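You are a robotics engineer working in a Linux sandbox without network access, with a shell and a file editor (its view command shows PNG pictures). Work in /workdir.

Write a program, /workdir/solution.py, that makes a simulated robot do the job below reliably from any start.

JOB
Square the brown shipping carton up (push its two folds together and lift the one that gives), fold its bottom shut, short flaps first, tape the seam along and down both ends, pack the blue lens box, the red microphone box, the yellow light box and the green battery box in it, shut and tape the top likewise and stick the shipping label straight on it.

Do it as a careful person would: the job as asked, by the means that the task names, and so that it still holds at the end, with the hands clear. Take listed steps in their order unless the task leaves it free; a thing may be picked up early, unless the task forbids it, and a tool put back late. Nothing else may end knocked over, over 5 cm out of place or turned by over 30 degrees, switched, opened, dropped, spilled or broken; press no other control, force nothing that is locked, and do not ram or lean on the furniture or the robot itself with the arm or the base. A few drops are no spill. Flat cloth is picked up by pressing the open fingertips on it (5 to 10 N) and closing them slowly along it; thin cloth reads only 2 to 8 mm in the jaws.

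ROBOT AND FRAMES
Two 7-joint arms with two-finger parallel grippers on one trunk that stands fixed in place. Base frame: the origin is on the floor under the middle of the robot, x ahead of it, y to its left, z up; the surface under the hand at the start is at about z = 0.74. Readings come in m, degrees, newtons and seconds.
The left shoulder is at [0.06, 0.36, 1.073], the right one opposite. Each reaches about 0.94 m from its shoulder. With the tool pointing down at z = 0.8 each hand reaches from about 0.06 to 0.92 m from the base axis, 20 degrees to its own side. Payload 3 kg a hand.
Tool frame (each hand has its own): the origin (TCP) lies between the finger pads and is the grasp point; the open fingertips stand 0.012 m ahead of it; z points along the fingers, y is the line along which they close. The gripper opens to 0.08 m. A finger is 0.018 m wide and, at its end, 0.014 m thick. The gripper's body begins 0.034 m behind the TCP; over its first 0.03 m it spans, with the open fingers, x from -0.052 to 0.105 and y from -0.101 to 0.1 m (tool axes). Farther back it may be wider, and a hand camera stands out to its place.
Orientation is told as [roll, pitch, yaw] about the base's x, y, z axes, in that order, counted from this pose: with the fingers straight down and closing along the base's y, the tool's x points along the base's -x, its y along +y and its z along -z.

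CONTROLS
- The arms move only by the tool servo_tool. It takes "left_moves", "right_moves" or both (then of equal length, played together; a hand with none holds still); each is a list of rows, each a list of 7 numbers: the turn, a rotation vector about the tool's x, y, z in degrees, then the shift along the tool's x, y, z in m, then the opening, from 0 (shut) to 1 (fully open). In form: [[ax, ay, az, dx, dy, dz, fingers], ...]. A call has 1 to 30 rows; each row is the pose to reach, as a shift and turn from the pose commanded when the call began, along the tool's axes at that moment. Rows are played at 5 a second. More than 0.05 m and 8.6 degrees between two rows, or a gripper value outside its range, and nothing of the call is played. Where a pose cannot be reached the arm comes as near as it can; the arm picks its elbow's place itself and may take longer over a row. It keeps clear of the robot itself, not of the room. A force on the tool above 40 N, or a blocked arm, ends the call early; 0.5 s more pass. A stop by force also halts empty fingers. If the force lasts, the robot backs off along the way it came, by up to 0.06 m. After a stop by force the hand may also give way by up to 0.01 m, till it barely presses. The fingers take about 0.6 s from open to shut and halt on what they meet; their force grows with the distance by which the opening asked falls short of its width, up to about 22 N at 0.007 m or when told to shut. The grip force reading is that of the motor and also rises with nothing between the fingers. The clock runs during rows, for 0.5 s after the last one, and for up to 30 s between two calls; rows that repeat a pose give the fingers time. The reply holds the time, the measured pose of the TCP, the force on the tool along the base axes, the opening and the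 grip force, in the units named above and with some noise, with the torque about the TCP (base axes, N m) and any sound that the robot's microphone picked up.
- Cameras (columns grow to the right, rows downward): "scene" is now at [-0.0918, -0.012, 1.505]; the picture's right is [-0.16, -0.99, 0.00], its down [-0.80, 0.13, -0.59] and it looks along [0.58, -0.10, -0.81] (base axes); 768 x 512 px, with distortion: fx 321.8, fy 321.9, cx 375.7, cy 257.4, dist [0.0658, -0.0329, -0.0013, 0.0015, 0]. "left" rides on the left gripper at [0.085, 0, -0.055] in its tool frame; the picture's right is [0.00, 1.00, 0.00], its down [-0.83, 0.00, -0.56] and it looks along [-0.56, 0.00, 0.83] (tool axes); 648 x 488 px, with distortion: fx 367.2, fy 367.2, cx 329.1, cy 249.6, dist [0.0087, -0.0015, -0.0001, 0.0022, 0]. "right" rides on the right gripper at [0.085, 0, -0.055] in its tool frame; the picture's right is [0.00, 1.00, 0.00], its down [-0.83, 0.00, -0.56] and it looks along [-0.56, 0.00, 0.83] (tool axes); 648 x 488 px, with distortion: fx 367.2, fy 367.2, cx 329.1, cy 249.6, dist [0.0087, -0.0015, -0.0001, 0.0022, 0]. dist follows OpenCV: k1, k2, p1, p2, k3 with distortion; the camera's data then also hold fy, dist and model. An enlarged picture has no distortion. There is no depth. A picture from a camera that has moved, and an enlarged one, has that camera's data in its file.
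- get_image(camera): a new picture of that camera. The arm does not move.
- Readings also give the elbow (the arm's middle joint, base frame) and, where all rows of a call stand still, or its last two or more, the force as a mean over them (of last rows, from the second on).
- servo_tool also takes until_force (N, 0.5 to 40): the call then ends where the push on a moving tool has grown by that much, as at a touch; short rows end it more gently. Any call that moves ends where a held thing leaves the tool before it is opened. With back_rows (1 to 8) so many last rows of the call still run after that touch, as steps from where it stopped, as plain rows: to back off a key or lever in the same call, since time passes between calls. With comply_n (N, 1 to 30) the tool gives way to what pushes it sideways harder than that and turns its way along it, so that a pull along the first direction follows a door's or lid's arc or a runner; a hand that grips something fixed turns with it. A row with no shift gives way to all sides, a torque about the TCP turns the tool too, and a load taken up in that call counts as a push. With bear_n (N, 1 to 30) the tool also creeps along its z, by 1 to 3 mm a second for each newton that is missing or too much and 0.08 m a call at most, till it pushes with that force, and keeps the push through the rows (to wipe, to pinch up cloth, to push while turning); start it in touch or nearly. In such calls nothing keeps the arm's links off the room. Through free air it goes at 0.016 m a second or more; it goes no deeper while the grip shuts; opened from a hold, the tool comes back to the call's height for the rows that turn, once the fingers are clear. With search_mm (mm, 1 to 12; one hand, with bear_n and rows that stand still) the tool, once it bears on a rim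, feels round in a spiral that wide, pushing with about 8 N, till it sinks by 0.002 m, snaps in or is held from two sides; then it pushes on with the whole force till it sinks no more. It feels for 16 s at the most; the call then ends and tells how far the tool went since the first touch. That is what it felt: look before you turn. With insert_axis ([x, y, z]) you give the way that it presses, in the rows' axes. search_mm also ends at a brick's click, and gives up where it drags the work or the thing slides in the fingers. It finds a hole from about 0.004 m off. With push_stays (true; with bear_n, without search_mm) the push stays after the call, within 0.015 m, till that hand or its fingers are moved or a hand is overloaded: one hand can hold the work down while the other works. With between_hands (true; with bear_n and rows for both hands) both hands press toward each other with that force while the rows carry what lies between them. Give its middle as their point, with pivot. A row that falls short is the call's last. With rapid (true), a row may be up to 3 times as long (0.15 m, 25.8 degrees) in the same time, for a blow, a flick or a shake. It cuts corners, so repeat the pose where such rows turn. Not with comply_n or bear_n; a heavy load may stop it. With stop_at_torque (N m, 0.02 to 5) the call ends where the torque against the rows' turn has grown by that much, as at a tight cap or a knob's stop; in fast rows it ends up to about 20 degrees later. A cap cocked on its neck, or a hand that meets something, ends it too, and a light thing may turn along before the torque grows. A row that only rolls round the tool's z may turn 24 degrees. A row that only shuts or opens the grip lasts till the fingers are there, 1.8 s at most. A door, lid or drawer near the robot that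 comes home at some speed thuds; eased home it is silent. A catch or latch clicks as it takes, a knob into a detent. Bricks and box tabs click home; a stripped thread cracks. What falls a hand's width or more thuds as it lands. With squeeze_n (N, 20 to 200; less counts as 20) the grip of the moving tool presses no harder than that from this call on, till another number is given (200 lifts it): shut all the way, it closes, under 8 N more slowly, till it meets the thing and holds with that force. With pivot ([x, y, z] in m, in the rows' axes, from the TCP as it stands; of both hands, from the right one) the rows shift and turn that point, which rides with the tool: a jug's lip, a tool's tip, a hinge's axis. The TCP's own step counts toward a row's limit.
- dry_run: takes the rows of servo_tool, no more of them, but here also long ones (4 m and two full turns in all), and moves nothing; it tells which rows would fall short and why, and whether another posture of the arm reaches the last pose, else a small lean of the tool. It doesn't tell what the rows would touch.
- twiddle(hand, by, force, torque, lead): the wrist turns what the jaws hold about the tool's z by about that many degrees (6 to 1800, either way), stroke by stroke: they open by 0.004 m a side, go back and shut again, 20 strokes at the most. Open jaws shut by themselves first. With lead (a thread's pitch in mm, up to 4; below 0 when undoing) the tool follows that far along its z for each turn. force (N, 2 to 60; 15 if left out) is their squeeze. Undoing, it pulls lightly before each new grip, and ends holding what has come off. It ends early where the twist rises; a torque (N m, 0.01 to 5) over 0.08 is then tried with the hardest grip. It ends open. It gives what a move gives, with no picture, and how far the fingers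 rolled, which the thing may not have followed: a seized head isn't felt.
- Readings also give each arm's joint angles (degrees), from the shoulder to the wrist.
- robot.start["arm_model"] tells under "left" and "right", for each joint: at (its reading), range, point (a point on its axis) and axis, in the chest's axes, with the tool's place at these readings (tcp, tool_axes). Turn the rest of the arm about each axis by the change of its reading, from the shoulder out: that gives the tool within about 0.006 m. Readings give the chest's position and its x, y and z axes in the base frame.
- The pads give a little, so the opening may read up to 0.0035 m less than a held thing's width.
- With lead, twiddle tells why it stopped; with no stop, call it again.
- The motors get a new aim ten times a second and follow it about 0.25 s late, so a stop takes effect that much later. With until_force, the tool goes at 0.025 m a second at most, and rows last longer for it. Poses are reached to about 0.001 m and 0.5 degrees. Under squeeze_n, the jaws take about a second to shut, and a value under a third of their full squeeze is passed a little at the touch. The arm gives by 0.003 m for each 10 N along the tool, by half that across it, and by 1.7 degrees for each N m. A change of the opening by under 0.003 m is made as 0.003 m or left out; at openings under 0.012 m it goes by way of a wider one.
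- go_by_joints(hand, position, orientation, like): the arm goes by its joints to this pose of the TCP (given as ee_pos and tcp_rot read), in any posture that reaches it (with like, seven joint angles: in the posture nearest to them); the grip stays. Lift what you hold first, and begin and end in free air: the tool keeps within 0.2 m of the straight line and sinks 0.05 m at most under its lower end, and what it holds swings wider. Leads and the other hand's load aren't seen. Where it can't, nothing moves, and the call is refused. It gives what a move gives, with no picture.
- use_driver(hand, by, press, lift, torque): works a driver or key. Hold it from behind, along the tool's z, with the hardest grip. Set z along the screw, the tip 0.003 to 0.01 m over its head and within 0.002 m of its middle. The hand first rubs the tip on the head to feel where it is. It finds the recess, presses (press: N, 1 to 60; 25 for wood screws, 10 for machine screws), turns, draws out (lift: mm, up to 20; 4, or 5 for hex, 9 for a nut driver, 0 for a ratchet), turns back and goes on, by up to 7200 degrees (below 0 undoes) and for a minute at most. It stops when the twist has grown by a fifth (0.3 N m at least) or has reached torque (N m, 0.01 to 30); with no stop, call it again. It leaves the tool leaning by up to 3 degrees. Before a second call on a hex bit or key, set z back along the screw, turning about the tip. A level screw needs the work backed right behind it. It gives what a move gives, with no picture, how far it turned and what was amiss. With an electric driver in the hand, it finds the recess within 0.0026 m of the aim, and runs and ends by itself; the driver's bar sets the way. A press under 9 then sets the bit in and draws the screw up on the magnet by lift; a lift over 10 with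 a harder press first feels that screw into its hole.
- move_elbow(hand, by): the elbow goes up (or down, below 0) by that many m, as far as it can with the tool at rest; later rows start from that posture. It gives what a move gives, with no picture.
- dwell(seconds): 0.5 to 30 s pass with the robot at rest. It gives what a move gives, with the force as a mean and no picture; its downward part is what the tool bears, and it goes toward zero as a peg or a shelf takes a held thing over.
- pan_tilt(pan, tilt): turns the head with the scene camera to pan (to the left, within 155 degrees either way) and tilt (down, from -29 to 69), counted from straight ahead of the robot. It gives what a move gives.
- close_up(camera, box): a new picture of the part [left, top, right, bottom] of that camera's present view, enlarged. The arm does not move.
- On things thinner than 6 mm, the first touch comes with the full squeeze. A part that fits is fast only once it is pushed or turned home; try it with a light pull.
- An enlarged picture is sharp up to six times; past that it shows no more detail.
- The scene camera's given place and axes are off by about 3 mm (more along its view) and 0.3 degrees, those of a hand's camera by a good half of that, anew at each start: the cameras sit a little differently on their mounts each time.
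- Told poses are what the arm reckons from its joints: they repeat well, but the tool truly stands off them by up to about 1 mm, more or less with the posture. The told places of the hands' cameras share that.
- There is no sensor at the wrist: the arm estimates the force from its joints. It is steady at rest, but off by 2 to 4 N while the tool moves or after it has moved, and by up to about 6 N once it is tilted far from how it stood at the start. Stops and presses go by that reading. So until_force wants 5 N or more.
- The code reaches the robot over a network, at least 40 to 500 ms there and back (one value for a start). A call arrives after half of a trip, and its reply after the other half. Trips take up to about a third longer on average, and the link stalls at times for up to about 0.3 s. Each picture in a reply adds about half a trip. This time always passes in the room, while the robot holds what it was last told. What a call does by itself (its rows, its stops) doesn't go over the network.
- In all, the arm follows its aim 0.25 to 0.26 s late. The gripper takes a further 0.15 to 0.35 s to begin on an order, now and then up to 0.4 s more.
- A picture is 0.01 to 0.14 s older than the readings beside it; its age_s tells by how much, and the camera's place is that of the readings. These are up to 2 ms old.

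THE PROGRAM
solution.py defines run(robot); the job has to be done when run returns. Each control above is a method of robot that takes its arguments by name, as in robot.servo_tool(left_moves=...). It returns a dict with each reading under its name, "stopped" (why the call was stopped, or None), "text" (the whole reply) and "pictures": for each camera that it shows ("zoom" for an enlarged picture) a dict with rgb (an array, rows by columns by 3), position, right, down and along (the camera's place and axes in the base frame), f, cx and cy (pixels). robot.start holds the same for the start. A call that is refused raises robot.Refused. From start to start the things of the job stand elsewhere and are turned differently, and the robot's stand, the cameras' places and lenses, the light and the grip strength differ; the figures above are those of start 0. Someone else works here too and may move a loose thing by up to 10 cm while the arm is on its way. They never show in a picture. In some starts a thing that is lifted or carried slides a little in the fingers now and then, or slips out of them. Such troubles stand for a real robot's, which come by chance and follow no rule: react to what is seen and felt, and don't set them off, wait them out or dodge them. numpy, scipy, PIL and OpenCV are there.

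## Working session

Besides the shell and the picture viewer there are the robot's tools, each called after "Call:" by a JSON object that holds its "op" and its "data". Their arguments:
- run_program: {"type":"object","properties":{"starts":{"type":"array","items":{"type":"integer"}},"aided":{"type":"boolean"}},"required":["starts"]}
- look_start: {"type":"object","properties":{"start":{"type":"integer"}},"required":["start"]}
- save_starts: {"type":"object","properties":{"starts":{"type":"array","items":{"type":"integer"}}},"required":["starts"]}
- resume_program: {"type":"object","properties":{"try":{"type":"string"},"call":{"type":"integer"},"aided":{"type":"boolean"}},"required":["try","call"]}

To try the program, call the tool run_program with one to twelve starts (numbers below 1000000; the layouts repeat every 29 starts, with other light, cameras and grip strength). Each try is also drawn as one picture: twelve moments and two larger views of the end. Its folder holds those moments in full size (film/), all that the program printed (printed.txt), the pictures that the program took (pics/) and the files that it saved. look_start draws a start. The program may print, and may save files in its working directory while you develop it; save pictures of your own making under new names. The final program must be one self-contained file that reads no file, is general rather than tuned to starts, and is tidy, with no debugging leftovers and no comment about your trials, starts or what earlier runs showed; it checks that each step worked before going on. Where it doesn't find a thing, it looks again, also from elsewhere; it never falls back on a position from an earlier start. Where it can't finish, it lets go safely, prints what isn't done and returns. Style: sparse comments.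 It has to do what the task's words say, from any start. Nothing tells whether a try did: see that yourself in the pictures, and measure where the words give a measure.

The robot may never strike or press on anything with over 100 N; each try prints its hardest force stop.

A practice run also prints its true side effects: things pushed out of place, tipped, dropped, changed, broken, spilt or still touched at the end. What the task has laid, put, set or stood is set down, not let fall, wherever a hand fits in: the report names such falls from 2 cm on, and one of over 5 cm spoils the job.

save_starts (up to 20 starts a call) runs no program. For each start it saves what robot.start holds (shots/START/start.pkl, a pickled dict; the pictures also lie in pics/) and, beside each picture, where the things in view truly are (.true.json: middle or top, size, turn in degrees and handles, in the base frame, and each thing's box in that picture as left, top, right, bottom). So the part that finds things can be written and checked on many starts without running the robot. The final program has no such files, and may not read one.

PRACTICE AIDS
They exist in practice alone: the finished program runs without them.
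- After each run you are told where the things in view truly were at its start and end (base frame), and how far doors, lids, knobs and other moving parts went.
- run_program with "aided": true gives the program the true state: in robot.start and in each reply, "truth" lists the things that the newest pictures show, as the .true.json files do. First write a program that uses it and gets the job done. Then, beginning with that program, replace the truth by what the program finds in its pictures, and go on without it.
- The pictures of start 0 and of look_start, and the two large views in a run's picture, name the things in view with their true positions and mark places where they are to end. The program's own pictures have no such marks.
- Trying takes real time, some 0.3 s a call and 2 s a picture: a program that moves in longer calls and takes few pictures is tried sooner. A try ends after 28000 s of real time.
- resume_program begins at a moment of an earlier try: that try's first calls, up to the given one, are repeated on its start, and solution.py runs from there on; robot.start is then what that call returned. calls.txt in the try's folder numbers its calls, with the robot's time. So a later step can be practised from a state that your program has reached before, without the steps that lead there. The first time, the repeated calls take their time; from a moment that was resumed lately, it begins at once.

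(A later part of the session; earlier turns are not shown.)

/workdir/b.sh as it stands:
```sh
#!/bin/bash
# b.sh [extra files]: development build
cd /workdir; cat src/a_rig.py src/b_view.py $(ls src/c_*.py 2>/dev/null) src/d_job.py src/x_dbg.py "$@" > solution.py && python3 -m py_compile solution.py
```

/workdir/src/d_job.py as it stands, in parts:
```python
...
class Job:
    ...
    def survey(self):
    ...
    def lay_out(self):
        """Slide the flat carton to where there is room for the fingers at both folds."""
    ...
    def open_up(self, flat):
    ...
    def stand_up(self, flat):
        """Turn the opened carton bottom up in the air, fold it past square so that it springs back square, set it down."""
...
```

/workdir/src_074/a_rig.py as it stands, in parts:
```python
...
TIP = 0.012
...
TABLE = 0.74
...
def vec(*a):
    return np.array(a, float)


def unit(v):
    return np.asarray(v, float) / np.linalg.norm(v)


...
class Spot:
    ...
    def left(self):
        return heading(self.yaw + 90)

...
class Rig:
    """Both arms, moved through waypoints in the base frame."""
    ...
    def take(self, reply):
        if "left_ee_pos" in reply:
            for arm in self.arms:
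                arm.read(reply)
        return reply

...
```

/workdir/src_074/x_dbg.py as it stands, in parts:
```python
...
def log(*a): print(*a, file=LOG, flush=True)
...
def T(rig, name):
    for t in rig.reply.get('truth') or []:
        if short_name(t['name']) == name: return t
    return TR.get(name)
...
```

View /tmp/a.png

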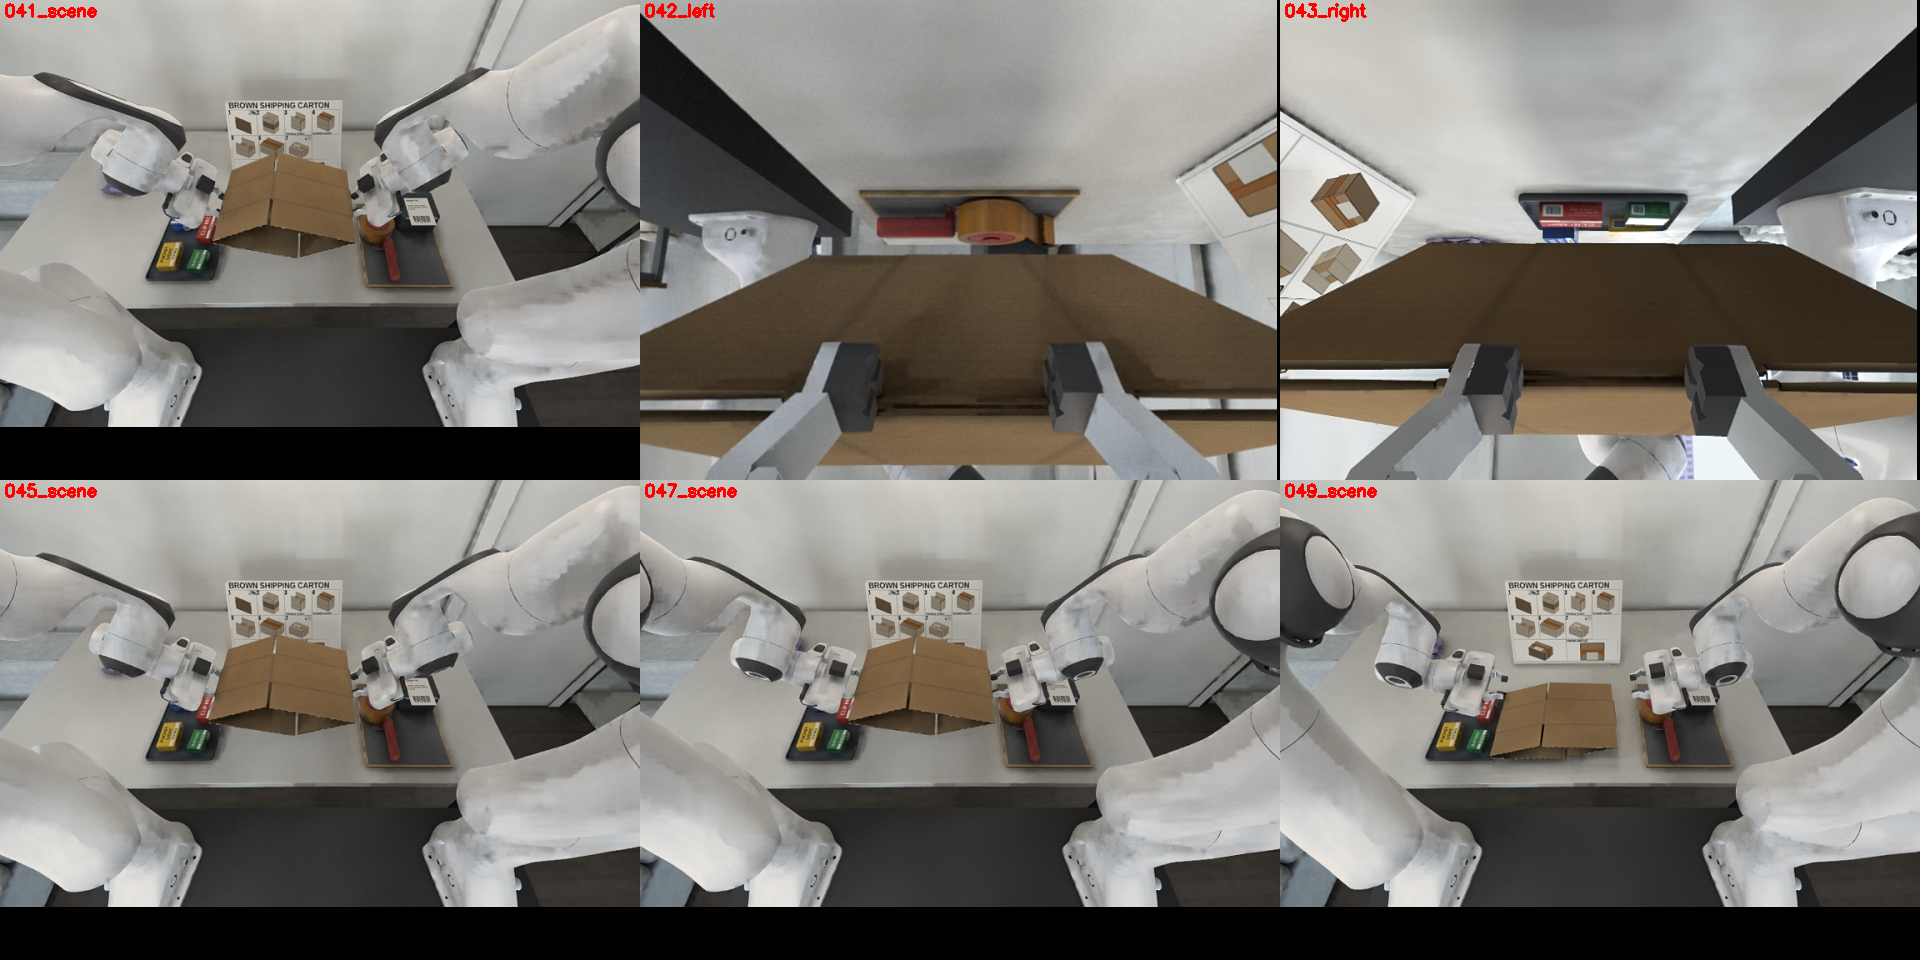

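```bash
cd /workdir && cat > dev/k1.py <<'E'

def folds(rig):
    F, L, B, R = (vec(*T(rig, n)['centre']) for n in ('C', 'C left wall', 'C back wall', 'C right wall'))
    c = (F + L + B + R) / 4
    nf, nl = unit(np.cross(vec(1, 0, 0), L - R)), unit(np.cross(vec(1, 0, 0), F - B))
    f, l = (F - B) / 2, (L - R) / 2
    f = f - 0.002 * nf * np.sign(nf[2]) * -1; l = l - 0.002 * nl * np.sign(nl[2])
    return c + f + l, c - f - l
_both = Rig.both
WATCH = []
def both(self, *poses, **o):
    if not WATCH: return _both(self, *poses, **o)
    for i, p in enumerate(poses):
        r = _both(self, p, **{**o, 'hold': o.get('hold', 0) if i == len(poses) - 1 else 0})
        show(self)
    return r
def show(rig):
    out = ''
    for a, p in zip(rig.arms, folds(rig)):
        e = a.at + a.rot @ vec(-0.009, 0, TIP)
        out += ' | %s h%.1f tilt%.0f out%.1f up%.1f' % (a.name[0], 1000 * (e[2] - TABLE), math.degrees(math.acos(-a.rot[2, 2])), 1000 * a.side * (p - e)[1], 1000 * (p - e)[2])
    log('K a%.1f sq%.1f' % (T(rig, 'C left wall')['now'], (rig.left.force - rig.right.force)[1] / 2), out)
class Stop(Exception): pass
_play2 = Rig.play
def play2(self, *a):
    r = _play2(self, *a)
    if WATCH:
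        show(self)
        if abs(self.left.rot[2, 2]) < 0.15: raise Stop
    return r
Rig.play = play2
def run(robot):
    job = Job(robot); rig = job.rig
    job.survey(); flat = job.lay_out()
    WATCH.append(1)
    try:
        job.open_up(flat); job.stand_up(flat)
    except Stop: pass
    robot.pan_tilt(pan=150, tilt=-25); robot.get_image(camera='scene')
E
./b.sh dev/k1.py
```

```text
(no output)
```

Call:
{"op": "run_program", "data": {"starts": [333,325,326,327,328,329,330,331], "aided": true}}

```text
start 333: the program ran to its end; ended at 58 s after 34 calls; force stops 0; side effects: gear carton is still touched; gear carton right is still touched; gear carton back is still touched; gear carton left is still touched; picture: runs/091_start333/film.png
truly, at the start (base frame, m): brown shipping carton middle [0.447, 0.134, 0.742], turned -88.0 degrees; blue lens box middle [0.508, 0.437, 0.766], turned -86.0 degrees; brown shipping carton inside top [0.402, 0.132, 0.823], turned -88.0 degrees; red microphone box middle [0.482, 0.349, 0.76], turned -2.0 degrees; yellow light box middle [0.375, 0.439, 0.759], turned 3.0 degrees; green battery box middle [0.358, 0.349, 0.758], turned -5.0 degrees; shipping label middle [0.5, -0.347, 0.825], turned -90.0 degrees; shallow goods tray middle [0.43, 0.395, 0.747], turned -90.0 degrees; carton leaflet middle [0.813, 0.099, 0.873], turned -90.0 degrees; brown shipping carton back top flap middle [0.545, -0.022, 0.751], turned to 0.0 degrees (shut 90.0, open 0.0); brown shipping carton front top flap middle [0.538, 0.138, 0.742], turned to 0.0 degrees (shut 90.0, open 0.0); brown shipping carton left top flap middle [0.533, 0.168, 0.748], turned to 0.0 degrees (shut 90.0, open 0.0); brown shipping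 carton back wall middle [0.454, -0.026, 0.751], turned to 178.0 degrees (shut 90.0, open 0.0); brown shipping carton left wall middle [0.446, 0.164, 0.748], turned to 2.0 degrees (shut 90.0, open 0.0); brown shipping carton back bottom flap middle [0.362, -0.03, 0.751], turned to 0.0 degrees (shut 90.0, open 0.0); red tape gun middle [0.44, -0.223, 0.779], turned 0.0 degrees
truly, at the end (base frame, m): brown shipping carton middle [0.431, 0.135, 0.898], turned -90.0 degrees; blue lens box middle [0.508, 0.437, 0.766], turned -86.0 degrees; brown shipping carton inside top [0.386, 0.106, 0.974], turned -90.0 degrees; red microphone box middle [0.482, 0.349, 0.76], turned -2.0 degrees; yellow light box middle [0.375, 0.439, 0.759], turned 3.0 degrees; green battery box middle [0.358, 0.349, 0.758], turned -5.0 degrees; shipping label middle [0.5, -0.347, 0.825], turned -90.0 degrees; brown shipping carton right wall middle [0.43, -0.04, 0.897], turned to 49.5 degrees (shut 90.0, open 0.0); brown shipping carton left wall middle [0.431, 0.168, 0.979], turned to 49.5 degrees (shut 90.0, open 0.0); brown shipping carton right top flap middle [0.518, -0.04, 0.897], turned to 0.1 degrees (shut 90.0, open 0.0); brown shipping carton back wall middle [0.43, -0.007, 0.978], turned to 130.5 degrees (shut 90.0, open 0.0); brown shipping carton right bottom flap middle [0.343, -0.039, 0.897], turned to 0.0 degrees (shut 90.0, open 0.0); brown shipping carton left top flap middle [0.518, 0.168, 0.979], turned to 0.0 degrees (shut 90.0, open 0.0); brown shipping carton left bottom flap middle [0.343, 0.168, 0.979], turned to 0.2 degrees (shut 90.0, open 0.0); brown shipping carton front top flap middle [0.522, 0.135, 0.897], turned to 0.0 degrees (shut 90.0, open 0.0); brown shipping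 carton front bottom flap middle [0.339, 0.135, 0.898], turned to 0.1 degrees (shut 90.0, open 0.0)
truly, parts that move: brown shipping carton back top flap turns from 90 (shut) to 0 (open) degrees: 0 at the start, 0 to 0 on the way, 0 at the end; brown shipping carton front top flap turns from 90 (shut) to 0 (open) degrees: 0 at the start, 0 to 0 on the way, 0 at the end; brown shipping carton left top flap turns from 90 (shut) to 0 (open) degrees: 0 at the start, 0 to 0 on the way, 0 at the end; brown shipping carton back wall turns from 90 (shut) to 0 (open) degrees: 178 at the start, 130.2 to 178 on the way, 130.5 at the end; brown shipping carton left wall turns from 90 (shut) to 0 (open) degrees: 2 at the start, 2 to 49.8 on the way, 49.5 at the end; brown shipping carton back bottom flap turns from 90 (shut) to 0 (open) degrees: 0 at the start, 0 to 0 on the way, 0 at the end; brown shipping carton right top flap turns from 90 (shut) to 0 (open) degrees: -0 at the start, -0 to 0.1 on the way, 0.1 at the end; brown shipping carton right bottom flap turns from 90 (shut) to 0 (open) degrees: -0 at the start, -0 to -0 on the way, 0 at the end

start 325: the program ran to its end; ended at 61 s after 34 calls; force stops 0; side effects: gear carton is still touched; gear carton right is still touched; gear carton left is still touched; picture: runs/091_start325/film.png
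truly, at the start (base frame, m): brown shipping carton middle [0.408, -0.006, 0.742], turned -92.0 degrees; blue lens box middle [0.547, 0.285, 0.766], turned -89.0 degrees; brown shipping carton inside top [0.364, -0.004, 0.823], turned -92.0 degrees; red microphone box middle [0.517, 0.198, 0.76], turned -5.0 degrees; yellow light box middle [0.414, 0.293, 0.759], turned 0.0 degrees; green battery box middle [0.393, 0.204, 0.758], turned -8.0 degrees; shipping label middle [0.5, -0.498, 0.825], turned -93.0 degrees; shallow goods tray middle [0.467, 0.247, 0.747], turned -93.0 degrees; brown shipping carton back top flap middle [0.494, -0.169, 0.751], turned to 0.0 degrees (shut 90.0, open 0.0); carton leaflet middle [0.836, 0.024, 0.873], turned -88.0 degrees; red tape gun middle [0.446, -0.371, 0.779], turned -3.0 degrees; brown shipping carton front top flap middle [0.5, -0.009, 0.742], turned to 0.0 degrees (shut 90.0, open 0.0); brown shipping carton back wall middle [0.402, -0.165, 0.751], turned to 178.0 degrees (shut 90.0, open 0.0); brown shipping carton left top flap middle [0.497, 0.021, 0.748], turned to 0.0 degrees (shut 90.0, open 0.0); lilac t-shirt middle [0.768, 0.558, 0.784], its own corners (two of the hem, then the upper outer ends) [[0.862, 0.566, 0.743], [0.757, 0.539, 0.742], [0.849, 0.687, 0.752], [0.837, 0.498, 0.741]], the middle of its top edge [0.658, 0.59, 0.744], 12% lying open; brown shipping carton left wall middle [0.409, 0.024, 0.748], turned to 2.0 degrees (shut 90.0, open 0.0)
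truly, at the end (base frame, m): brown shipping carton middle [0.452, -0.014, 0.898], turned -93.0 degrees; blue lens box middle [0.547, 0.285, 0.766], turned -89.0 degrees; brown shipping carton inside top [0.406, -0.04, 0.974], turned -93.0 degrees; red microphone box middle [0.517, 0.198, 0.76], turned -5.0 degrees; yellow light box middle [0.414, 0.293, 0.759], turned 0.0 degrees; green battery box middle [0.393, 0.204, 0.758], turned -8.0 degrees; shipping label middle [0.5, -0.498, 0.825], turned -93.0 degrees; brown shipping carton right wall middle [0.444, -0.188, 0.897], turned to 49.3 degrees (shut 90.0, open 0.0); brown shipping carton left wall middle [0.453, 0.019, 0.979], turned to 49.3 degrees (shut 90.0, open 0.0); brown shipping carton back wall middle [0.445, -0.155, 0.978], turned to 130.7 degrees (shut 90.0, open 0.0); brown shipping carton right top flap middle [0.531, -0.192, 0.898], turned to 0.2 degrees (shut 90.0, open 0.0); brown shipping carton right bottom flap middle [0.357, -0.184, 0.897], turned to 0.0 degrees (shut 90.0, open 0.0); brown shipping carton left top flap middle [0.541, 0.015, 0.979], turned to 0.0 degrees (shut 90.0, open 0.0); brown shipping carton left bottom flap middle [0.366, 0.023, 0.978], turned to 0.1 degrees (shut 90.0, open 0.0); brown shipping carton front top flap middle [0.543, -0.018, 0.898], turned to 0.1 degrees (shut 90.0, open 0.0); brown shipping carton front bottom flap middle [0.361, -0.009, 0.897], turned to 0.1 degrees (shut 90.0, open 0.0)
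truly, parts that move: brown shipping carton back top flap turns from 90 (shut) to 0 (open) degrees: 0 at the start, 0 to 0 on the way, 0 at the end; brown shipping carton front top flap turns from 90 (shut) to 0 (open) degrees: 0 at the start, 0 to 0.1 on the way, 0.1 at the end; brown shipping carton back wall turns from 90 (shut) to 0 (open) degrees: 178 at the start, 130.5 to 178 on the way, 130.7 at the end; brown shipping carton left top flap turns from 90 (shut) to 0 (open) degrees: 0 at the start, 0 to 0 on the way, 0 at the end; brown shipping carton left wall turns from 90 (shut) to 0 (open) degrees: 2 at the start, 2 to 49.5 on the way, 49.3 at the end; brown shipping carton right top flap turns from 90 (shut) to 0 (open) degrees: -0 at the start, -0 to 0.2 on the way, 0.2 at the end; brown shipping carton right wall turns from 90 (shut) to 0 (open) degrees: 2 at the start, 2 to 49.5 on the way, 49.3 at the end; brown shipping carton left bottom flap turns from 90 (shut) to 0 (open) degrees: 0 at the start, 0 to 0.1 on the way, 0.1 at the end

start 326: the program ran to its end; ended at 50 s after 32 calls; force stops 0; side effects: gear carton is still touched; gear carton right is still touched; gear carton left is still touched; picture: runs/091_start326/film.png
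truly, at the start (base frame, m): brown shipping carton middle [0.457, 0.182, 0.742], turned -81.0 degrees; blue lens box middle [0.558, 0.487, 0.766], turned -86.0 degrees; brown shipping carton inside top [0.413, 0.175, 0.823], turned -81.0 degrees; red microphone box middle [0.532, 0.399, 0.76], turned -2.0 degrees; yellow light box middle [0.425, 0.489, 0.759], turned 3.0 degrees; green battery box middle [0.408, 0.399, 0.758], turned -5.0 degrees; shipping label middle [0.55, -0.297, 0.825], turned -90.0 degrees; carton leaflet middle [0.79, 0.056, 0.873], turned -89.0 degrees; brown shipping carton back top flap middle [0.572, 0.038, 0.751], turned to 0.0 degrees (shut 90.0, open 0.0); shallow goods tray middle [0.48, 0.445, 0.747], turned -90.0 degrees; red tape gun middle [0.49, -0.173, 0.779], turned 0.0 degrees; brown shipping carton back wall middle [0.481, 0.024, 0.751], turned to 178.0 degrees (shut 90.0, open 0.0); brown shipping carton left bottom flap middle [0.366, 0.198, 0.748], turned to 0.0 degrees (shut 90.0, open 0.0); brown shipping carton left wall middle [0.453, 0.212, 0.748], turned to 2.0 degrees (shut 90.0, open 0.0); brown shipping carton front top flap middle [0.547, 0.196, 0.742], turned to 0.0 degrees (shut 90.0, open 0.0); brown shipping carton front bottom flap middle [0.367, 0.168, 0.742], turned to 0.0 degrees (shut 90.0, open 0.0)
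truly, at the end (base frame, m): brown shipping carton middle [0.48, 0.186, 0.897], turned -90.0 degrees; blue lens box middle [0.558, 0.487, 0.766], turned -86.0 degrees; brown shipping carton inside top [0.435, 0.157, 0.974], turned -90.0 degrees; red microphone box middle [0.532, 0.399, 0.76], turned -2.0 degrees; yellow light box middle [0.425, 0.489, 0.759], turned 3.0 degrees; green battery box middle [0.408, 0.399, 0.758], turned -5.0 degrees; shipping label middle [0.55, -0.297, 0.825], turned -90.0 degrees; brown shipping carton right wall middle [0.481, 0.011, 0.897], turned to 48.9 degrees (shut 90.0, open 0.0); brown shipping carton left wall middle [0.48, 0.219, 0.977], turned to 48.9 degrees (shut 90.0, open 0.0); brown shipping carton back wall middle [0.48, 0.044, 0.977], turned to 131.1 degrees (shut 90.0, open 0.0); brown shipping carton right top flap middle [0.568, 0.011, 0.897], turned to 0.0 degrees (shut 90.0, open 0.0); brown shipping carton right bottom flap middle [0.393, 0.011, 0.897], turned to 0.0 degrees (shut 90.0, open 0.0); brown shipping carton left top flap middle [0.567, 0.219, 0.977], turned to 0.0 degrees (shut 90.0, open 0.0); brown shipping carton left bottom flap middle [0.392, 0.218, 0.977], turned to 0.2 degrees (shut 90.0, open 0.0); brown shipping carton front top flap middle [0.571, 0.186, 0.897], turned to 0.0 degrees (shut 90.0, open 0.0); brown shipping carton front bottom flap middle [0.389, 0.185, 0.897], turned to 0.1 degrees (shut 90.0, open 0.0)
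truly, parts that move: brown shipping carton back top flap turns from 90 (shut) to 0 (open) degrees: 0 at the start, 0 to 0 on the way, 0 at the end; brown shipping carton back wall turns from 90 (shut) to 0 (open) degrees: 178 at the start, 131.1 to 178 on the way, 131.1 at the end; brown shipping carton left bottom flap turns from 90 (shut) to 0 (open) degrees: 0 at the start, 0 to 0.2 on the way, 0.2 at the end; brown shipping carton left wall turns from 90 (shut) to 0 (open) degrees: 2 at the start, 2 to 48.9 on the way, 48.9 at the end; brown shipping carton front top flap turns from 90 (shut) to 0 (open) degrees: 0 at the start, 0 to 0 on the way, 0 at the end; brown shipping carton front bottom flap turns from 90 (shut) to 0 (open) degrees: 0 at the start, 0 to 0.1 on the way, 0.1 at the end; brown shipping carton left top flap turns from 90 (shut) to 0 (open) degrees: 0 at the start, 0 to 0 on the way, 0 at the end; brown shipping carton right wall turns from 90 (shut) to 0 (open) degrees: 2 at the start, 2 to 48.9 on the way, 48.9 at the end

start 327: the program ran to its end; ended at 64 s after 32 calls; force stops 0; side effects: gear carton is still touched; gear carton right is still touched; gear carton back is still touched; gear carton left is still touched; picture: runs/091_start327/film.png
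truly, at the start (base frame, m): brown shipping carton middle [0.442, 0.211, 0.742], turned -87.0 degrees; blue lens box middle [0.519, 0.481, 0.766], turned -86.0 degrees; brown shipping carton inside top [0.398, 0.208, 0.823], turned -87.0 degrees; red microphone box middle [0.493, 0.393, 0.76], turned -2.0 degrees; yellow light box middle [0.386, 0.482, 0.759], turned 3.0 degrees; green battery box middle [0.369, 0.392, 0.758], turned -5.0 degrees; shipping label middle [0.516, -0.303, 0.825], turned -90.0 degrees; brown shipping carton back wall middle [0.45, 0.051, 0.751], turned to 178.0 degrees (shut 90.0, open 0.0); brown shipping carton back bottom flap middle [0.358, 0.047, 0.751], turned to 0.0 degrees (shut 90.0, open 0.0); brown shipping carton back top flap middle [0.541, 0.055, 0.751], turned to 0.0 degrees (shut 90.0, open 0.0); shallow goods tray middle [0.441, 0.439, 0.747], turned -90.0 degrees; brown shipping carton front bottom flap middle [0.351, 0.206, 0.742], turned to 0.0 degrees (shut 90.0, open 0.0); brown shipping carton left wall middle [0.441, 0.241, 0.748], turned to 2.0 degrees (shut 90.0, open 0.0); brown shipping carton left bottom flap middle [0.353, 0.237, 0.748], turned to 0.0 degrees (shut 90.0, open 0.0); red tape gun middle [0.454, -0.179, 0.779], turned 0.0 degrees; brown shipping carton front top flap middle [0.533, 0.215, 0.742], turned to 0.0 degrees (shut 90.0, open 0.0)
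truly, at the end (base frame, m): brown shipping carton middle [0.441, 0.178, 0.897], turned -89.0 degrees; blue lens box middle [0.519, 0.481, 0.766], turned -86.0 degrees; brown shipping carton inside top [0.397, 0.149, 0.974], turned -89.0 degrees; red microphone box middle [0.493, 0.393, 0.76], turned -2.0 degrees; yellow light box middle [0.386, 0.482, 0.759], turned 3.0 degrees; green battery box middle [0.369, 0.392, 0.758], turned -5.0 degrees; shipping label middle [0.516, -0.303, 0.825], turned -90.0 degrees; brown shipping carton right wall middle [0.443, 0.003, 0.897], turned to 48.7 degrees (shut 90.0, open 0.0); brown shipping carton left wall middle [0.44, 0.211, 0.977], turned to 48.7 degrees (shut 90.0, open 0.0); brown shipping carton right top flap middle [0.531, 0.004, 0.897], turned to 0.0 degrees (shut 90.0, open 0.0); brown shipping carton back wall middle [0.443, 0.036, 0.977], turned to 131.3 degrees (shut 90.0, open 0.0); brown shipping carton right bottom flap middle [0.356, 0.002, 0.897], turned to 0.0 degrees (shut 90.0, open 0.0); brown shipping carton left top flap middle [0.528, 0.212, 0.977], turned to 0.0 degrees (shut 90.0, open 0.0); brown shipping carton left bottom flap middle [0.353, 0.209, 0.977], turned to 0.1 degrees (shut 90.0, open 0.0); brown shipping carton front top flap middle [0.532, 0.179, 0.897], turned to 0.0 degrees (shut 90.0, open 0.0); brown shipping carton front bottom flap middle [0.35, 0.176, 0.897], turned to 0.1 degrees (shut 90.0, open 0.0)
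truly, parts that move: brown shipping carton back wall turns from 90 (shut) to 0 (open) degrees: 178 at the start, 130.7 to 178 on the way, 131.3 at the end; brown shipping carton back bottom flap turns from 90 (shut) to 0 (open) degrees: 0 at the start, 0 to 0 on the way, 0 at the end; brown shipping carton back top flap turns from 90 (shut) to 0 (open) degrees: 0 at the start, 0 to 0 on the way, 0 at the end; brown shipping carton front bottom flap turns from 90 (shut) to 0 (open) degrees: 0 at the start, 0 to 0.1 on the way, 0.1 at the end; brown shipping carton left wall turns from 90 (shut) to 0 (open) degrees: 2 at the start, 2 to 49.3 on the way, 48.7 at the end; brown shipping carton left bottom flap turns from 90 (shut) to 0 (open) degrees: 0 at the start, 0 to 0.1 on the way, 0.1 at the end; brown shipping carton front top flap turns from 90 (shut) to 0 (open) degrees: 0 at the start, 0 to 0 on the way, 0 at the end; brown shipping carton left top flap turns from 90 (shut) to 0 (open) degrees: 0 at the start, 0 to 0 on the way, 0 at the end

start 328: the program ran to its end; ended at 54 s after 34 calls; force stops 0; side effects: gear carton is still touched; gear carton right is still touched; gear carton back is still touched; gear carton left is still touched; picture: runs/091_start328/film.png
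truly, at the start (base frame, m): brown shipping carton middle [0.566, 0.099, 0.742], turned -81.0 degrees; blue lens box middle [0.643, 0.376, 0.766], turned -90.0 degrees; brown shipping carton inside top [0.522, 0.092, 0.823], turned -81.0 degrees; red microphone box middle [0.611, 0.289, 0.76], turned -6.0 degrees; yellow light box middle [0.51, 0.386, 0.759], turned -1.0 degrees; green battery box middle [0.487, 0.297, 0.758], turned -9.0 degrees; shipping label middle [0.584, -0.406, 0.825], turned -94.0 degrees; brown shipping carton back bottom flap middle [0.499, -0.073, 0.751], turned to 0.0 degrees (shut 90.0, open 0.0); brown shipping carton back wall middle [0.59, -0.059, 0.751], turned to 178.0 degrees (shut 90.0, open 0.0); brown shipping carton front bottom flap middle [0.475, 0.085, 0.742], turned to 0.0 degrees (shut 90.0, open 0.0); red tape gun middle [0.532, -0.278, 0.779], turned -4.0 degrees; brown shipping carton left bottom flap middle [0.475, 0.116, 0.748], turned to 0.0 degrees (shut 90.0, open 0.0); brown shipping carton back top flap middle [0.68, -0.046, 0.751], turned to 0.0 degrees (shut 90.0, open 0.0); shallow goods tray middle [0.562, 0.339, 0.747], turned -94.0 degrees; brown shipping carton left wall middle [0.561, 0.129, 0.748], turned to 2.0 degrees (shut 90.0, open 0.0); brown shipping carton front top flap middle [0.656, 0.112, 0.742], turned to 0.0 degrees (shut 90.0, open 0.0)
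truly, at the end (base frame, m): brown shipping carton middle [0.543, 0.077, 0.897], turned -93.0 degrees; blue lens box middle [0.643, 0.376, 0.766], turned -90.0 degrees; brown shipping carton inside top [0.497, 0.051, 0.973], turned -93.0 degrees; red microphone box middle [0.611, 0.289, 0.76], turned -6.0 degrees; yellow light box middle [0.51, 0.386, 0.759], turned -1.0 degrees; green battery box middle [0.487, 0.297, 0.758], turned -9.0 degrees; shipping label middle [0.584, -0.406, 0.825], turned -94.0 degrees; brown shipping carton right wall middle [0.533, -0.097, 0.897], turned to 49.6 degrees (shut 90.0, open 0.0); brown shipping carton left wall middle [0.545, 0.11, 0.978], turned to 49.6 degrees (shut 90.0, open 0.0); brown shipping carton back wall middle [0.535, -0.064, 0.978], turned to 130.4 degrees (shut 90.0, open 0.0); brown shipping carton right top flap middle [0.62, -0.102, 0.897], turned to 0.0 degrees (shut 90.0, open 0.0); brown shipping carton right bottom flap middle [0.446, -0.092, 0.897], turned to 0.0 degrees (shut 90.0, open 0.0); brown shipping carton left top flap middle [0.632, 0.105, 0.978], turned to 0.0 degrees (shut 90.0, open 0.0); brown shipping carton left bottom flap middle [0.458, 0.115, 0.978], turned to 0.2 degrees (shut 90.0, open 0.0); brown shipping carton front top flap middle [0.634, 0.072, 0.897], turned to 0.0 degrees (shut 90.0, open 0.0); brown shipping carton front bottom flap middle [0.452, 0.082, 0.897], turned to 0.1 degrees (shut 90.0, open 0.0)
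truly, parts that move: brown shipping carton back bottom flap turns from 90 (shut) to 0 (open) degrees: 0 at the start, 0 to 0 on the way, 0 at the end; brown shipping carton back wall turns from 90 (shut) to 0 (open) degrees: 178 at the start, 130.4 to 178 on the way, 130.4 at the end; brown shipping carton front bottom flap turns from 90 (shut) to 0 (open) degrees: 0 at the start, 0 to 0.1 on the way, 0.1 at the end; brown shipping carton left bottom flap turns from 90 (shut) to 0 (open) degrees: 0 at the start, 0 to 0.2 on the way, 0.2 at the end; brown shipping carton back top flap turns from 90 (shut) to 0 (open) degrees: 0 at the start, 0 to 0 on the way, 0 at the end; brown shipping carton left wall turns from 90 (shut) to 0 (open) degrees: 2 at the start, 2 to 49.6 on the way, 49.6 at the end; brown shipping carton front top flap turns from 90 (shut) to 0 (open) degrees: 0 at the start, 0 to 0 on the way, 0 at the end; brown shipping carton left top flap turns from 90 (shut) to 0 (open) degrees: 0 at the start, 0 to 0 on the way, 0 at the end

start 329: the program ran to its end; ended at 58 s after 34 calls; force stops 0; side effects: gear carton is still touched; gear carton right is still touched; gear carton back is still touched; gear carton left is still touched; picture: runs/091_start329/film.png
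truly, at the start (base frame, m): brown shipping carton middle [0.466, 0.022, 0.742], turned -113.0 degrees; blue lens box middle [0.519, 0.322, 0.766], turned -86.0 degrees; brown shipping carton inside top [0.425, 0.04, 0.823], turned -113.0 degrees; red microphone box middle [0.493, 0.234, 0.76], turned -2.0 degrees; yellow light box middle [0.386, 0.324, 0.759], turned 3.0 degrees; green battery box middle [0.369, 0.234, 0.758], turned -5.0 degrees; shipping label middle [0.512, -0.462, 0.825], turned -90.0 degrees; brown shipping carton back top flap middle [0.486, -0.161, 0.751], turned to 0.0 degrees (shut 90.0, open 0.0); brown shipping carton back wall middle [0.402, -0.124, 0.751], turned to 178.0 degrees (shut 90.0, open 0.0); shallow goods tray middle [0.441, 0.28, 0.747], turned -90.0 degrees; brown shipping carton front top flap middle [0.549, -0.014, 0.742], turned to 0.0 degrees (shut 90.0, open 0.0); brown shipping carton left top flap middle [0.558, 0.015, 0.748], turned to 0.0 degrees (shut 90.0, open 0.0); brown shipping carton left wall middle [0.478, 0.05, 0.748], turned to 2.0 degrees (shut 90.0, open 0.0); red tape gun middle [0.451, -0.338, 0.779], turned 0.0 degrees; brown shipping carton back bottom flap middle [0.318, -0.088, 0.751], turned to 0.0 degrees (shut 90.0, open 0.0); brown shipping carton left bottom flap middle [0.397, 0.085, 0.748], turned to 0.0 degrees (shut 90.0, open 0.0)
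truly, at the end (base frame, m): brown shipping carton middle [0.439, 0.018, 0.898], turned -89.0 degrees; blue lens box middle [0.519, 0.322, 0.766], turned -86.0 degrees; brown shipping carton inside top [0.394, -0.011, 0.974], turned -89.0 degrees; red microphone box middle [0.493, 0.234, 0.76], turned -2.0 degrees; yellow light box middle [0.386, 0.324, 0.759], turned 3.0 degrees; green battery box middle [0.369, 0.234, 0.758], turned -5.0 degrees; shipping label middle [0.512, -0.462, 0.825], turned -90.0 degrees; brown shipping carton right wall middle [0.441, -0.157, 0.897], turned to 49.2 degrees (shut 90.0, open 0.0); brown shipping carton left wall middle [0.438, 0.051, 0.978], turned to 49.2 degrees (shut 90.0, open 0.0); brown shipping carton back wall middle [0.44, -0.124, 0.978], turned to 130.8 degrees (shut 90.0, open 0.0); brown shipping carton right top flap middle [0.528, -0.155, 0.897], turned to 0.2 degrees (shut 90.0, open 0.0); brown shipping carton right bottom flap middle [0.353, -0.157, 0.897], turned to 0.0 degrees (shut 90.0, open 0.0); brown shipping carton left top flap middle [0.525, 0.052, 0.979], turned to 0.0 degrees (shut 90.0, open 0.0); brown shipping carton left bottom flap middle [0.35, 0.05, 0.978], turned to 0.1 degrees (shut 90.0, open 0.0); brown shipping carton front top flap middle [0.53, 0.019, 0.898], turned to 0.1 degrees (shut 90.0, open 0.0); brown shipping carton front bottom flap middle [0.347, 0.017, 0.897], turned to 0.1 degrees (shut 90.0, open 0.0)
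truly, parts that move: brown shipping carton back top flap turns from 90 (shut) to 0 (open) degrees: 0 at the start, 0 to 0 on the way, 0 at the end; brown shipping carton back wall turns from 90 (shut) to 0 (open) degrees: 178 at the start, 130.5 to 178 on the way, 130.8 at the end; brown shipping carton front top flap turns from 90 (shut) to 0 (open) degrees: 0 at the start, 0 to 0.1 on the way, 0.1 at the end; brown shipping carton left top flap turns from 90 (shut) to 0 (open) degrees: 0 at the start, 0 to 0 on the way, 0 at the end; brown shipping carton left wall turns from 90 (shut) to 0 (open) degrees: 2 at the start, 2 to 49.5 on the way, 49.2 at the end; brown shipping carton back bottom flap turns from 90 (shut) to 0 (open) degrees: 0 at the start, 0 to 0 on the way, 0 at the end; brown shipping carton left bottom flap turns from 90 (shut) to 0 (open) degrees: 0 at the start, 0 to 0.1 on the way, 0.1 at the end; brown shipping carton right top flap turns from 90 (shut) to 0 (open) degrees: -0 at the start, -0 to 0.2 on the way, 0.2 at the end

start 330: the program ran to its end; ended at 57 s after 35 calls; force stops 0; side effects: gear carton is still touched; gear carton right is still touched; gear carton left is still touched; picture: runs/091_start330/film.png
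truly, at the start (base frame, m): brown shipping carton middle [0.458, 0.138, 0.742], turned -101.0 degrees; blue lens box middle [0.566, 0.414, 0.766], turned -87.0 degrees; brown shipping carton inside top [0.414, 0.146, 0.823], turned -101.0 degrees; red microphone box middle [0.539, 0.326, 0.76], turned -3.0 degrees; yellow light box middle [0.433, 0.418, 0.759], turned 2.0 degrees; green battery box middle [0.415, 0.328, 0.758], turned -6.0 degrees; shipping label middle [0.548, -0.37, 0.825], turned -91.0 degrees; brown shipping carton back wall middle [0.428, -0.019, 0.751], turned to 178.0 degrees (shut 90.0, open 0.0); shallow goods tray middle [0.487, 0.373, 0.747], turned -91.0 degrees; brown shipping carton back bottom flap middle [0.338, -0.002, 0.751], turned to 0.0 degrees (shut 90.0, open 0.0); brown shipping carton left bottom flap middle [0.378, 0.184, 0.748], turned to 0.0 degrees (shut 90.0, open 0.0); brown shipping carton back top flap middle [0.518, -0.036, 0.751], turned to 0.0 degrees (shut 90.0, open 0.0); brown shipping carton left wall middle [0.464, 0.168, 0.748], turned to 2.0 degrees (shut 90.0, open 0.0); brown shipping carton front bottom flap middle [0.368, 0.155, 0.742], turned to 0.0 degrees (shut 90.0, open 0.0); red tape gun middle [0.489, -0.245, 0.779], turned -1.0 degrees; brown shipping carton left top flap middle [0.55, 0.151, 0.748], turned to 0.0 degrees (shut 90.0, open 0.0)
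truly, at the end (base frame, m): brown shipping carton middle [0.48, 0.113, 0.898], turned -90.0 degrees; blue lens box middle [0.566, 0.414, 0.766], turned -87.0 degrees; brown shipping carton inside top [0.435, 0.086, 0.974], turned -90.0 degrees; red microphone box middle [0.539, 0.326, 0.76], turned -3.0 degrees; yellow light box middle [0.433, 0.418, 0.759], turned 2.0 degrees; green battery box middle [0.415, 0.328, 0.758], turned -6.0 degrees; shipping label middle [0.548, -0.37, 0.825], turned -91.0 degrees; brown shipping carton right wall middle [0.479, -0.062, 0.898], turned to 48.5 degrees (shut 90.0, open 0.0); brown shipping carton left wall middle [0.48, 0.147, 0.977], turned to 48.5 degrees (shut 90.0, open 0.0); brown shipping carton back wall middle [0.479, -0.029, 0.977], turned to 131.5 degrees (shut 90.0, open 0.0); brown shipping carton right top flap middle [0.566, -0.062, 0.898], turned to 0.2 degrees (shut 90.0, open 0.0); brown shipping carton right bottom flap middle [0.391, -0.061, 0.898], turned to 0.0 degrees (shut 90.0, open 0.0); brown shipping carton left bottom flap middle [0.393, 0.147, 0.977], turned to 0.2 degrees (shut 90.0, open 0.0); brown shipping carton left top flap middle [0.568, 0.146, 0.977], turned to 0.0 degrees (shut 90.0, open 0.0); brown shipping carton front bottom flap middle [0.389, 0.114, 0.898], turned to 0.1 degrees (shut 90.0, open 0.0); brown shipping carton front top flap middle [0.572, 0.113, 0.898], turned to 0.1 degrees (shut 90.0, open 0.0)
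truly, parts that move: brown shipping carton back wall turns from 90 (shut) to 0 (open) degrees: 178 at the start, 131.5 to 178 on the way, 131.5 at the end; brown shipping carton back bottom flap turns from 90 (shut) to 0 (open) degrees: 0 at the start, 0 to 0 on the way, 0 at the end; brown shipping carton left bottom flap turns from 90 (shut) to 0 (open) degrees: 0 at the start, 0 to 0.2 on the way, 0.2 at the end; brown shipping carton back top flap turns from 90 (shut) to 0 (open) degrees: 0 at the start, 0 to 0 on the way, 0 at the end; brown shipping carton left wall turns from 90 (shut) to 0 (open) degrees: 2 at the start, 2 to 48.5 on the way, 48.5 at the end; brown shipping carton front bottom flap turns from 90 (shut) to 0 (open) degrees: 0 at the start, 0 to 0.1 on the way, 0.1 at the end; brown shipping carton left top flap turns from 90 (shut) to 0 (open) degrees: 0 at the start, 0 to 0 on the way, 0 at the end; brown shipping carton front top flap turns from 90 (shut) to 0 (open) degrees: 0 at the start, 0 to 0.1 on the way, 0.1 at the end

start 331: the program ran to its end; ended at 54 s after 32 calls; force stops 0; side effects: gear carton is still touched; gear carton right is still touched; gear carton back is still touched; gear carton left is still touched; picture: runs/091_start331/film.png
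truly, at the start (base frame, m): brown shipping carton middle [0.502, 0.12, 0.742], turned -91.0 degrees; blue lens box middle [0.609, 0.436, 0.766], turned -86.0 degrees; brown shipping carton inside top [0.458, 0.121, 0.823], turned -91.0 degrees; red microphone box middle [0.582, 0.348, 0.76], turned -2.0 degrees; yellow light box middle [0.476, 0.439, 0.759], turned 3.0 degrees; green battery box middle [0.458, 0.349, 0.758], turned -5.0 degrees; shipping label middle [0.594, -0.348, 0.825], turned -90.0 degrees; shallow goods tray middle [0.531, 0.395, 0.747], turned -90.0 degrees; brown shipping carton back bottom flap middle [0.408, -0.038, 0.751], turned to 0.0 degrees (shut 90.0, open 0.0); brown shipping carton back wall middle [0.499, -0.04, 0.751], turned to 178.0 degrees (shut 90.0, open 0.0); brown shipping carton back top flap middle [0.591, -0.042, 0.751], turned to 0.0 degrees (shut 90.0, open 0.0); brown shipping carton front bottom flap middle [0.411, 0.122, 0.742], turned to 0.0 degrees (shut 90.0, open 0.0); red tape gun middle [0.535, -0.223, 0.779], turned 0.0 degrees; brown shipping carton left bottom flap middle [0.416, 0.152, 0.748], turned to 0.0 degrees (shut 90.0, open 0.0); brown shipping carton left wall middle [0.503, 0.15, 0.748], turned to 2.0 degrees (shut 90.0, open 0.0); brown shipping carton front top flap middle [0.594, 0.118, 0.742], turned to 0.0 degrees (shut 90.0, open 0.0)
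truly, at the end (base frame, m): brown shipping carton middle [0.527, 0.134, 0.897], turned -90.0 degrees; blue lens box middle [0.609, 0.436, 0.766], turned -86.0 degrees; brown shipping carton inside top [0.482, 0.105, 0.973], turned -90.0 degrees; red microphone box middle [0.582, 0.348, 0.76], turned -2.0 degrees; yellow light box middle [0.476, 0.439, 0.759], turned 3.0 degrees; green battery box middle [0.458, 0.349, 0.758], turned -5.0 degrees; shipping label middle [0.594, -0.348, 0.825], turned -90.0 degrees; brown shipping carton right wall middle [0.526, -0.041, 0.896], turned to 50.0 degrees (shut 90.0, open 0.0); brown shipping carton left wall middle [0.527, 0.167, 0.978], turned to 50.0 degrees (shut 90.0, open 0.0); brown shipping carton back wall middle [0.526, -0.008, 0.978], turned to 130.0 degrees (shut 90.0, open 0.0); brown shipping carton right top flap middle [0.613, -0.041, 0.897], turned to 0.1 degrees (shut 90.0, open 0.0); brown shipping carton right bottom flap middle [0.438, -0.04, 0.896], turned to 0.0 degrees (shut 90.0, open 0.0); brown shipping carton left top flap middle [0.614, 0.166, 0.979], turned to 0.0 degrees (shut 90.0, open 0.0); brown shipping carton left bottom flap middle [0.439, 0.167, 0.978], turned to 0.2 degrees (shut 90.0, open 0.0); brown shipping carton front top flap middle [0.618, 0.133, 0.897], turned to 0.1 degrees (shut 90.0, open 0.0); brown shipping carton front bottom flap middle [0.436, 0.134, 0.897], turned to 0.1 degrees (shut 90.0, open 0.0)
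truly, parts that move: brown shipping carton back bottom flap turns from 90 (shut) to 0 (open) degrees: 0 at the start, 0 to 0 on the way, 0 at the end; brown shipping carton back wall turns from 90 (shut) to 0 (open) degrees: 178 at the start, 130 to 178 on the way, 130 at the end; brown shipping carton back top flap turns from 90 (shut) to 0 (open) degrees: 0 at the start, 0 to 0 on the way, 0 at the end; brown shipping carton front bottom flap turns from 90 (shut) to 0 (open) degrees: 0 at the start, 0 to 0.1 on the way, 0.1 at the end; brown shipping carton left bottom flap turns from 90 (shut) to 0 (open) degrees: 0 at the start, 0 to 0.2 on the way, 0.2 at the end; brown shipping carton left wall turns from 90 (shut) to 0 (open) degrees: 2 at the start, 2 to 50 on the way, 50 at the end; brown shipping carton front top flap turns from 90 (shut) to 0 (open) degrees: 0 at the start, 0 to 0.1 on the way, 0.1 at the end; brown shipping carton right wall turns from 90 (shut) to 0 (open) degrees: 2 at the start, 2 to 50 on the way, 50 at the end
```

```bash
cd /workdir && for s in 333 325 326 327 328 329 330 331; do echo == $s; grep '^K' runs/091_start$s/log.txt | tail -n 7; done
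```

```text
== 333
K a2.0 sq29.7  | l h1.8 tilt1 out-0.1 up2.7 | r h6.1 tilt9 out-0.5 up2.4
K a2.0 sq24.1  | l h1.8 tilt1 out0.0 up2.7 | r h6.1 tilt9 out-0.6 up2.4
K a6.3 sq23.6  | l h20.2 tilt1 out-0.0 up1.8 | r h4.4 tilt9 out-0.5 up3.6
K a16.5 sq22.2  | l h58.9 tilt0 out-0.4 up1.7 | r h4.8 tilt9 out-1.5 up3.1
K a37.0 sq3.2  | l h130.0 tilt10 out0.0 up0.0 | r h119.6 tilt10 out0.5 up0.3
K a47.1 sq3.8  | l h200.0 tilt45 out0.4 up-0.4 | r h200.1 tilt45 out0.1 up-0.7
K a49.8 sq2.8  | l h200.6 tilt85 out-1.4 up-1.7 | r h199.8 tilt85 out-2.1 up-2.2
== 325
K a2.0 sq1.3  | l h1.6 tilt0 out-10.1 up1.9 | r h7.0 tilt8 out-6.3 up2.5
K a2.0 sq28.4  | l h1.7 tilt1 out-0.1 up1.8 | r h6.3 tilt9 out0.1 up3.2
K a6.1 sq25.9  | l h19.5 tilt1 out-0.0 up1.8 | r h5.4 tilt9 out-0.9 up2.9
K a17.1 sq20.9  | l h58.7 tilt1 out-0.5 up2.0 | r h6.8 tilt9 out-1.0 up3.0
K a35.9 sq3.8  | l h129.7 tilt10 out-0.1 up0.3 | r h119.4 tilt10 out0.1 up0.6
K a47.1 sq1.8  | l h200.8 tilt45 out0.5 up-0.4 | r h199.7 tilt45 out0.7 up-0.5
K a49.5 sq-0.0  | l h200.1 tilt85 out-1.3 up-1.0 | r h200.4 tilt85 out-1.0 up-3.5
== 326
K a2.0 sq-1.1  | l h0.7 tilt0 out-9.5 up2.8 | r h7.1 tilt8 out-7.2 up2.4
K a2.0 sq24.6  | l h2.0 tilt0 out-0.1 up2.5 | r h5.5 tilt9 out-0.3 up3.0
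K a5.9 sq23.0  | l h20.5 tilt1 out-0.1 up2.7 | r h2.9 tilt9 out-1.1 up3.3
K a16.5 sq17.6  | l h59.7 tilt0 out-0.2 up2.8 | r h3.9 tilt9 out-0.7 up2.7
K a35.9 sq2.2  | l h130.0 tilt10 out-0.4 up-0.2 | r h119.2 tilt10 out-0.3 up-0.5
K a46.9 sq-0.2  | l h200.3 tilt45 out0.0 up-1.2 | r h200.5 tilt45 out0.0 up0.4
K a48.9 sq-0.0  | l h199.4 tilt85 out-0.8 up-2.8 | r h200.4 tilt85 out-1.5 up-2.1
== 327
K a2.0 sq-1.4  | l h1.0 tilt0 out-7.9 up2.5 | r h6.5 tilt8 out-8.8 up3.0
K a2.0 sq26.4  | l h0.7 tilt1 out1.5 up3.8 | r h6.0 tilt9 out-0.2 up2.5
K a6.0 sq24.8  | l h19.8 tilt1 out0.4 up2.7 | r h3.6 tilt9 out-0.4 up2.9
K a16.8 sq19.1  | l h59.2 tilt0 out-0.1 up2.7 | r h4.5 tilt9 out-1.7 up3.6
K a35.2 sq3.0  | l h129.7 tilt10 out-0.3 up-0.2 | r h119.0 tilt10 out-0.3 up0.4
K a47.1 sq2.2  | l h199.4 tilt45 out0.6 up-1.0 | r h201.0 tilt45 out0.2 up0.1
K a49.3 sq0.9  | l h199.3 tilt85 out-1.0 up-1.7 | r h200.0 tilt85 out-1.3 up-2.6
== 328
K a2.0 sq24.1  | l h1.1 tilt1 out-0.5 up3.4 | r h6.8 tilt9 out-0.5 up1.7
K a2.0 sq26.9  | l h1.2 tilt1 out-0.4 up3.3 | r h6.7 tilt9 out-0.5 up1.8
K a2.0 sq25.8  | l h18.5 tilt1 out-0.5 up3.5 | r h4.1 tilt9 out-0.4 up1.9
K a2.0 sq23.6  | l h57.6 tilt1 out-0.2 up2.9 | r h4.3 tilt9 out-0.6 up2.3
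K a35.4 sq3.4  | l h129.0 tilt10 out-0.9 up-0.5 | r h119.8 tilt10 out0.3 up0.7
K a47.7 sq3.8  | l h200.2 tilt45 out0.1 up-0.1 | r h200.5 tilt45 out0.4 up-0.6
K a49.6 sq2.0  | l h199.7 tilt85 out-1.6 up-2.0 | r h200.4 tilt85 out-1.8 up-3.1
== 329
K a2.0 sq0.2  | l h1.1 tilt0 out-9.4 up2.4 | r h6.9 tilt8 out-7.5 up2.6
K a2.0 sq27.4  | l h1.0 tilt1 out0.1 up2.5 | r h6.3 tilt8 out-0.2 up3.2
K a5.8 sq25.2  | l h18.4 tilt1 out0.2 up2.4 | r h5.1 tilt9 out-0.4 up2.7
K a16.9 sq21.8  | l h58.4 tilt1 out-0.0 up2.8 | r h6.2 tilt8 out-1.1 up2.1
K a35.9 sq3.2  | l h128.9 tilt10 out0.0 up-0.4 | r h119.8 tilt10 out-0.4 up0.7
K a47.3 sq2.5  | l h199.9 tilt45 out0.5 up-0.2 | r h200.0 tilt45 out-0.1 up-0.6
K a49.5 sq4.3  | l h200.6 tilt85 out-2.2 up-1.5 | r h200.3 tilt85 out-2.1 up-3.4
== 330
K a2.0 sq0.7  | l h1.1 tilt0 out-8.0 up2.4 | r h7.0 tilt8 out-9.4 up2.5
K a2.0 sq25.8  | l h1.3 tilt1 out0.8 up2.4 | r h6.8 tilt9 out-0.6 up2.0
K a5.7 sq25.8  | l h19.5 tilt1 out0.2 up2.5 | r h4.3 tilt9 out-0.7 up1.7
K a16.5 sq20.0  | l h58.9 tilt1 out-0.3 up2.7 | r h5.0 tilt9 out-1.5 up1.8
K a35.7 sq3.1  | l h129.0 tilt10 out0.5 up-0.5 | r h119.0 tilt10 out0.1 up1.4
K a46.6 sq3.3  | l h199.8 tilt45 out0.9 up-1.2 | r h200.0 tilt45 out0.5 up0.4
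K a48.5 sq2.1  | l h199.9 tilt85 out-0.5 up-2.5 | r h199.8 tilt85 out-1.0 up-1.7
== 331
K a2.0 sq0.5  | l h0.9 tilt0 out-9.3 up2.6 | r h6.7 tilt8 out-6.7 up2.8
K a2.0 sq24.6  | l h1.7 tilt0 out-0.4 up2.8 | r h5.9 tilt9 out-0.2 up2.6
K a5.9 sq23.2  | l h19.8 tilt0 out0.1 up2.7 | r h4.0 tilt9 out-0.4 up2.5
K a16.7 sq18.5  | l h59.0 tilt0 out-0.8 up2.5 | r h5.0 tilt9 out-1.2 up2.6
K a35.9 sq3.5  | l h129.4 tilt10 out-0.5 up-0.2 | r h119.6 tilt10 out-0.2 up0.6
K a47.7 sq3.5  | l h199.7 tilt45 out0.0 up-0.3 | r h200.7 tilt45 out-0.4 up-0.6
K a50.0 sq3.0  | l h200.3 tilt85 out-1.2 up-1.9 | r h200.2 tilt85 out-1.3 up-3.1
```

```bash
cd /workdir && cat > dev/k2.py <<'E'

def run(robot):
    job = Job(robot); rig = job.rig
    for a in job.arms: a.g = 0.6
    rig.take(robot.get_image(camera='scene')); show(rig)
    robot.get_image(camera='left'); robot.get_image(camera='right')
    robot.pan_tilt(pan=150, tilt=-25); robot.get_image(camera='scene')
E
./b.sh dev/k1.py dev/k2.py
```

```text
(no output)
```

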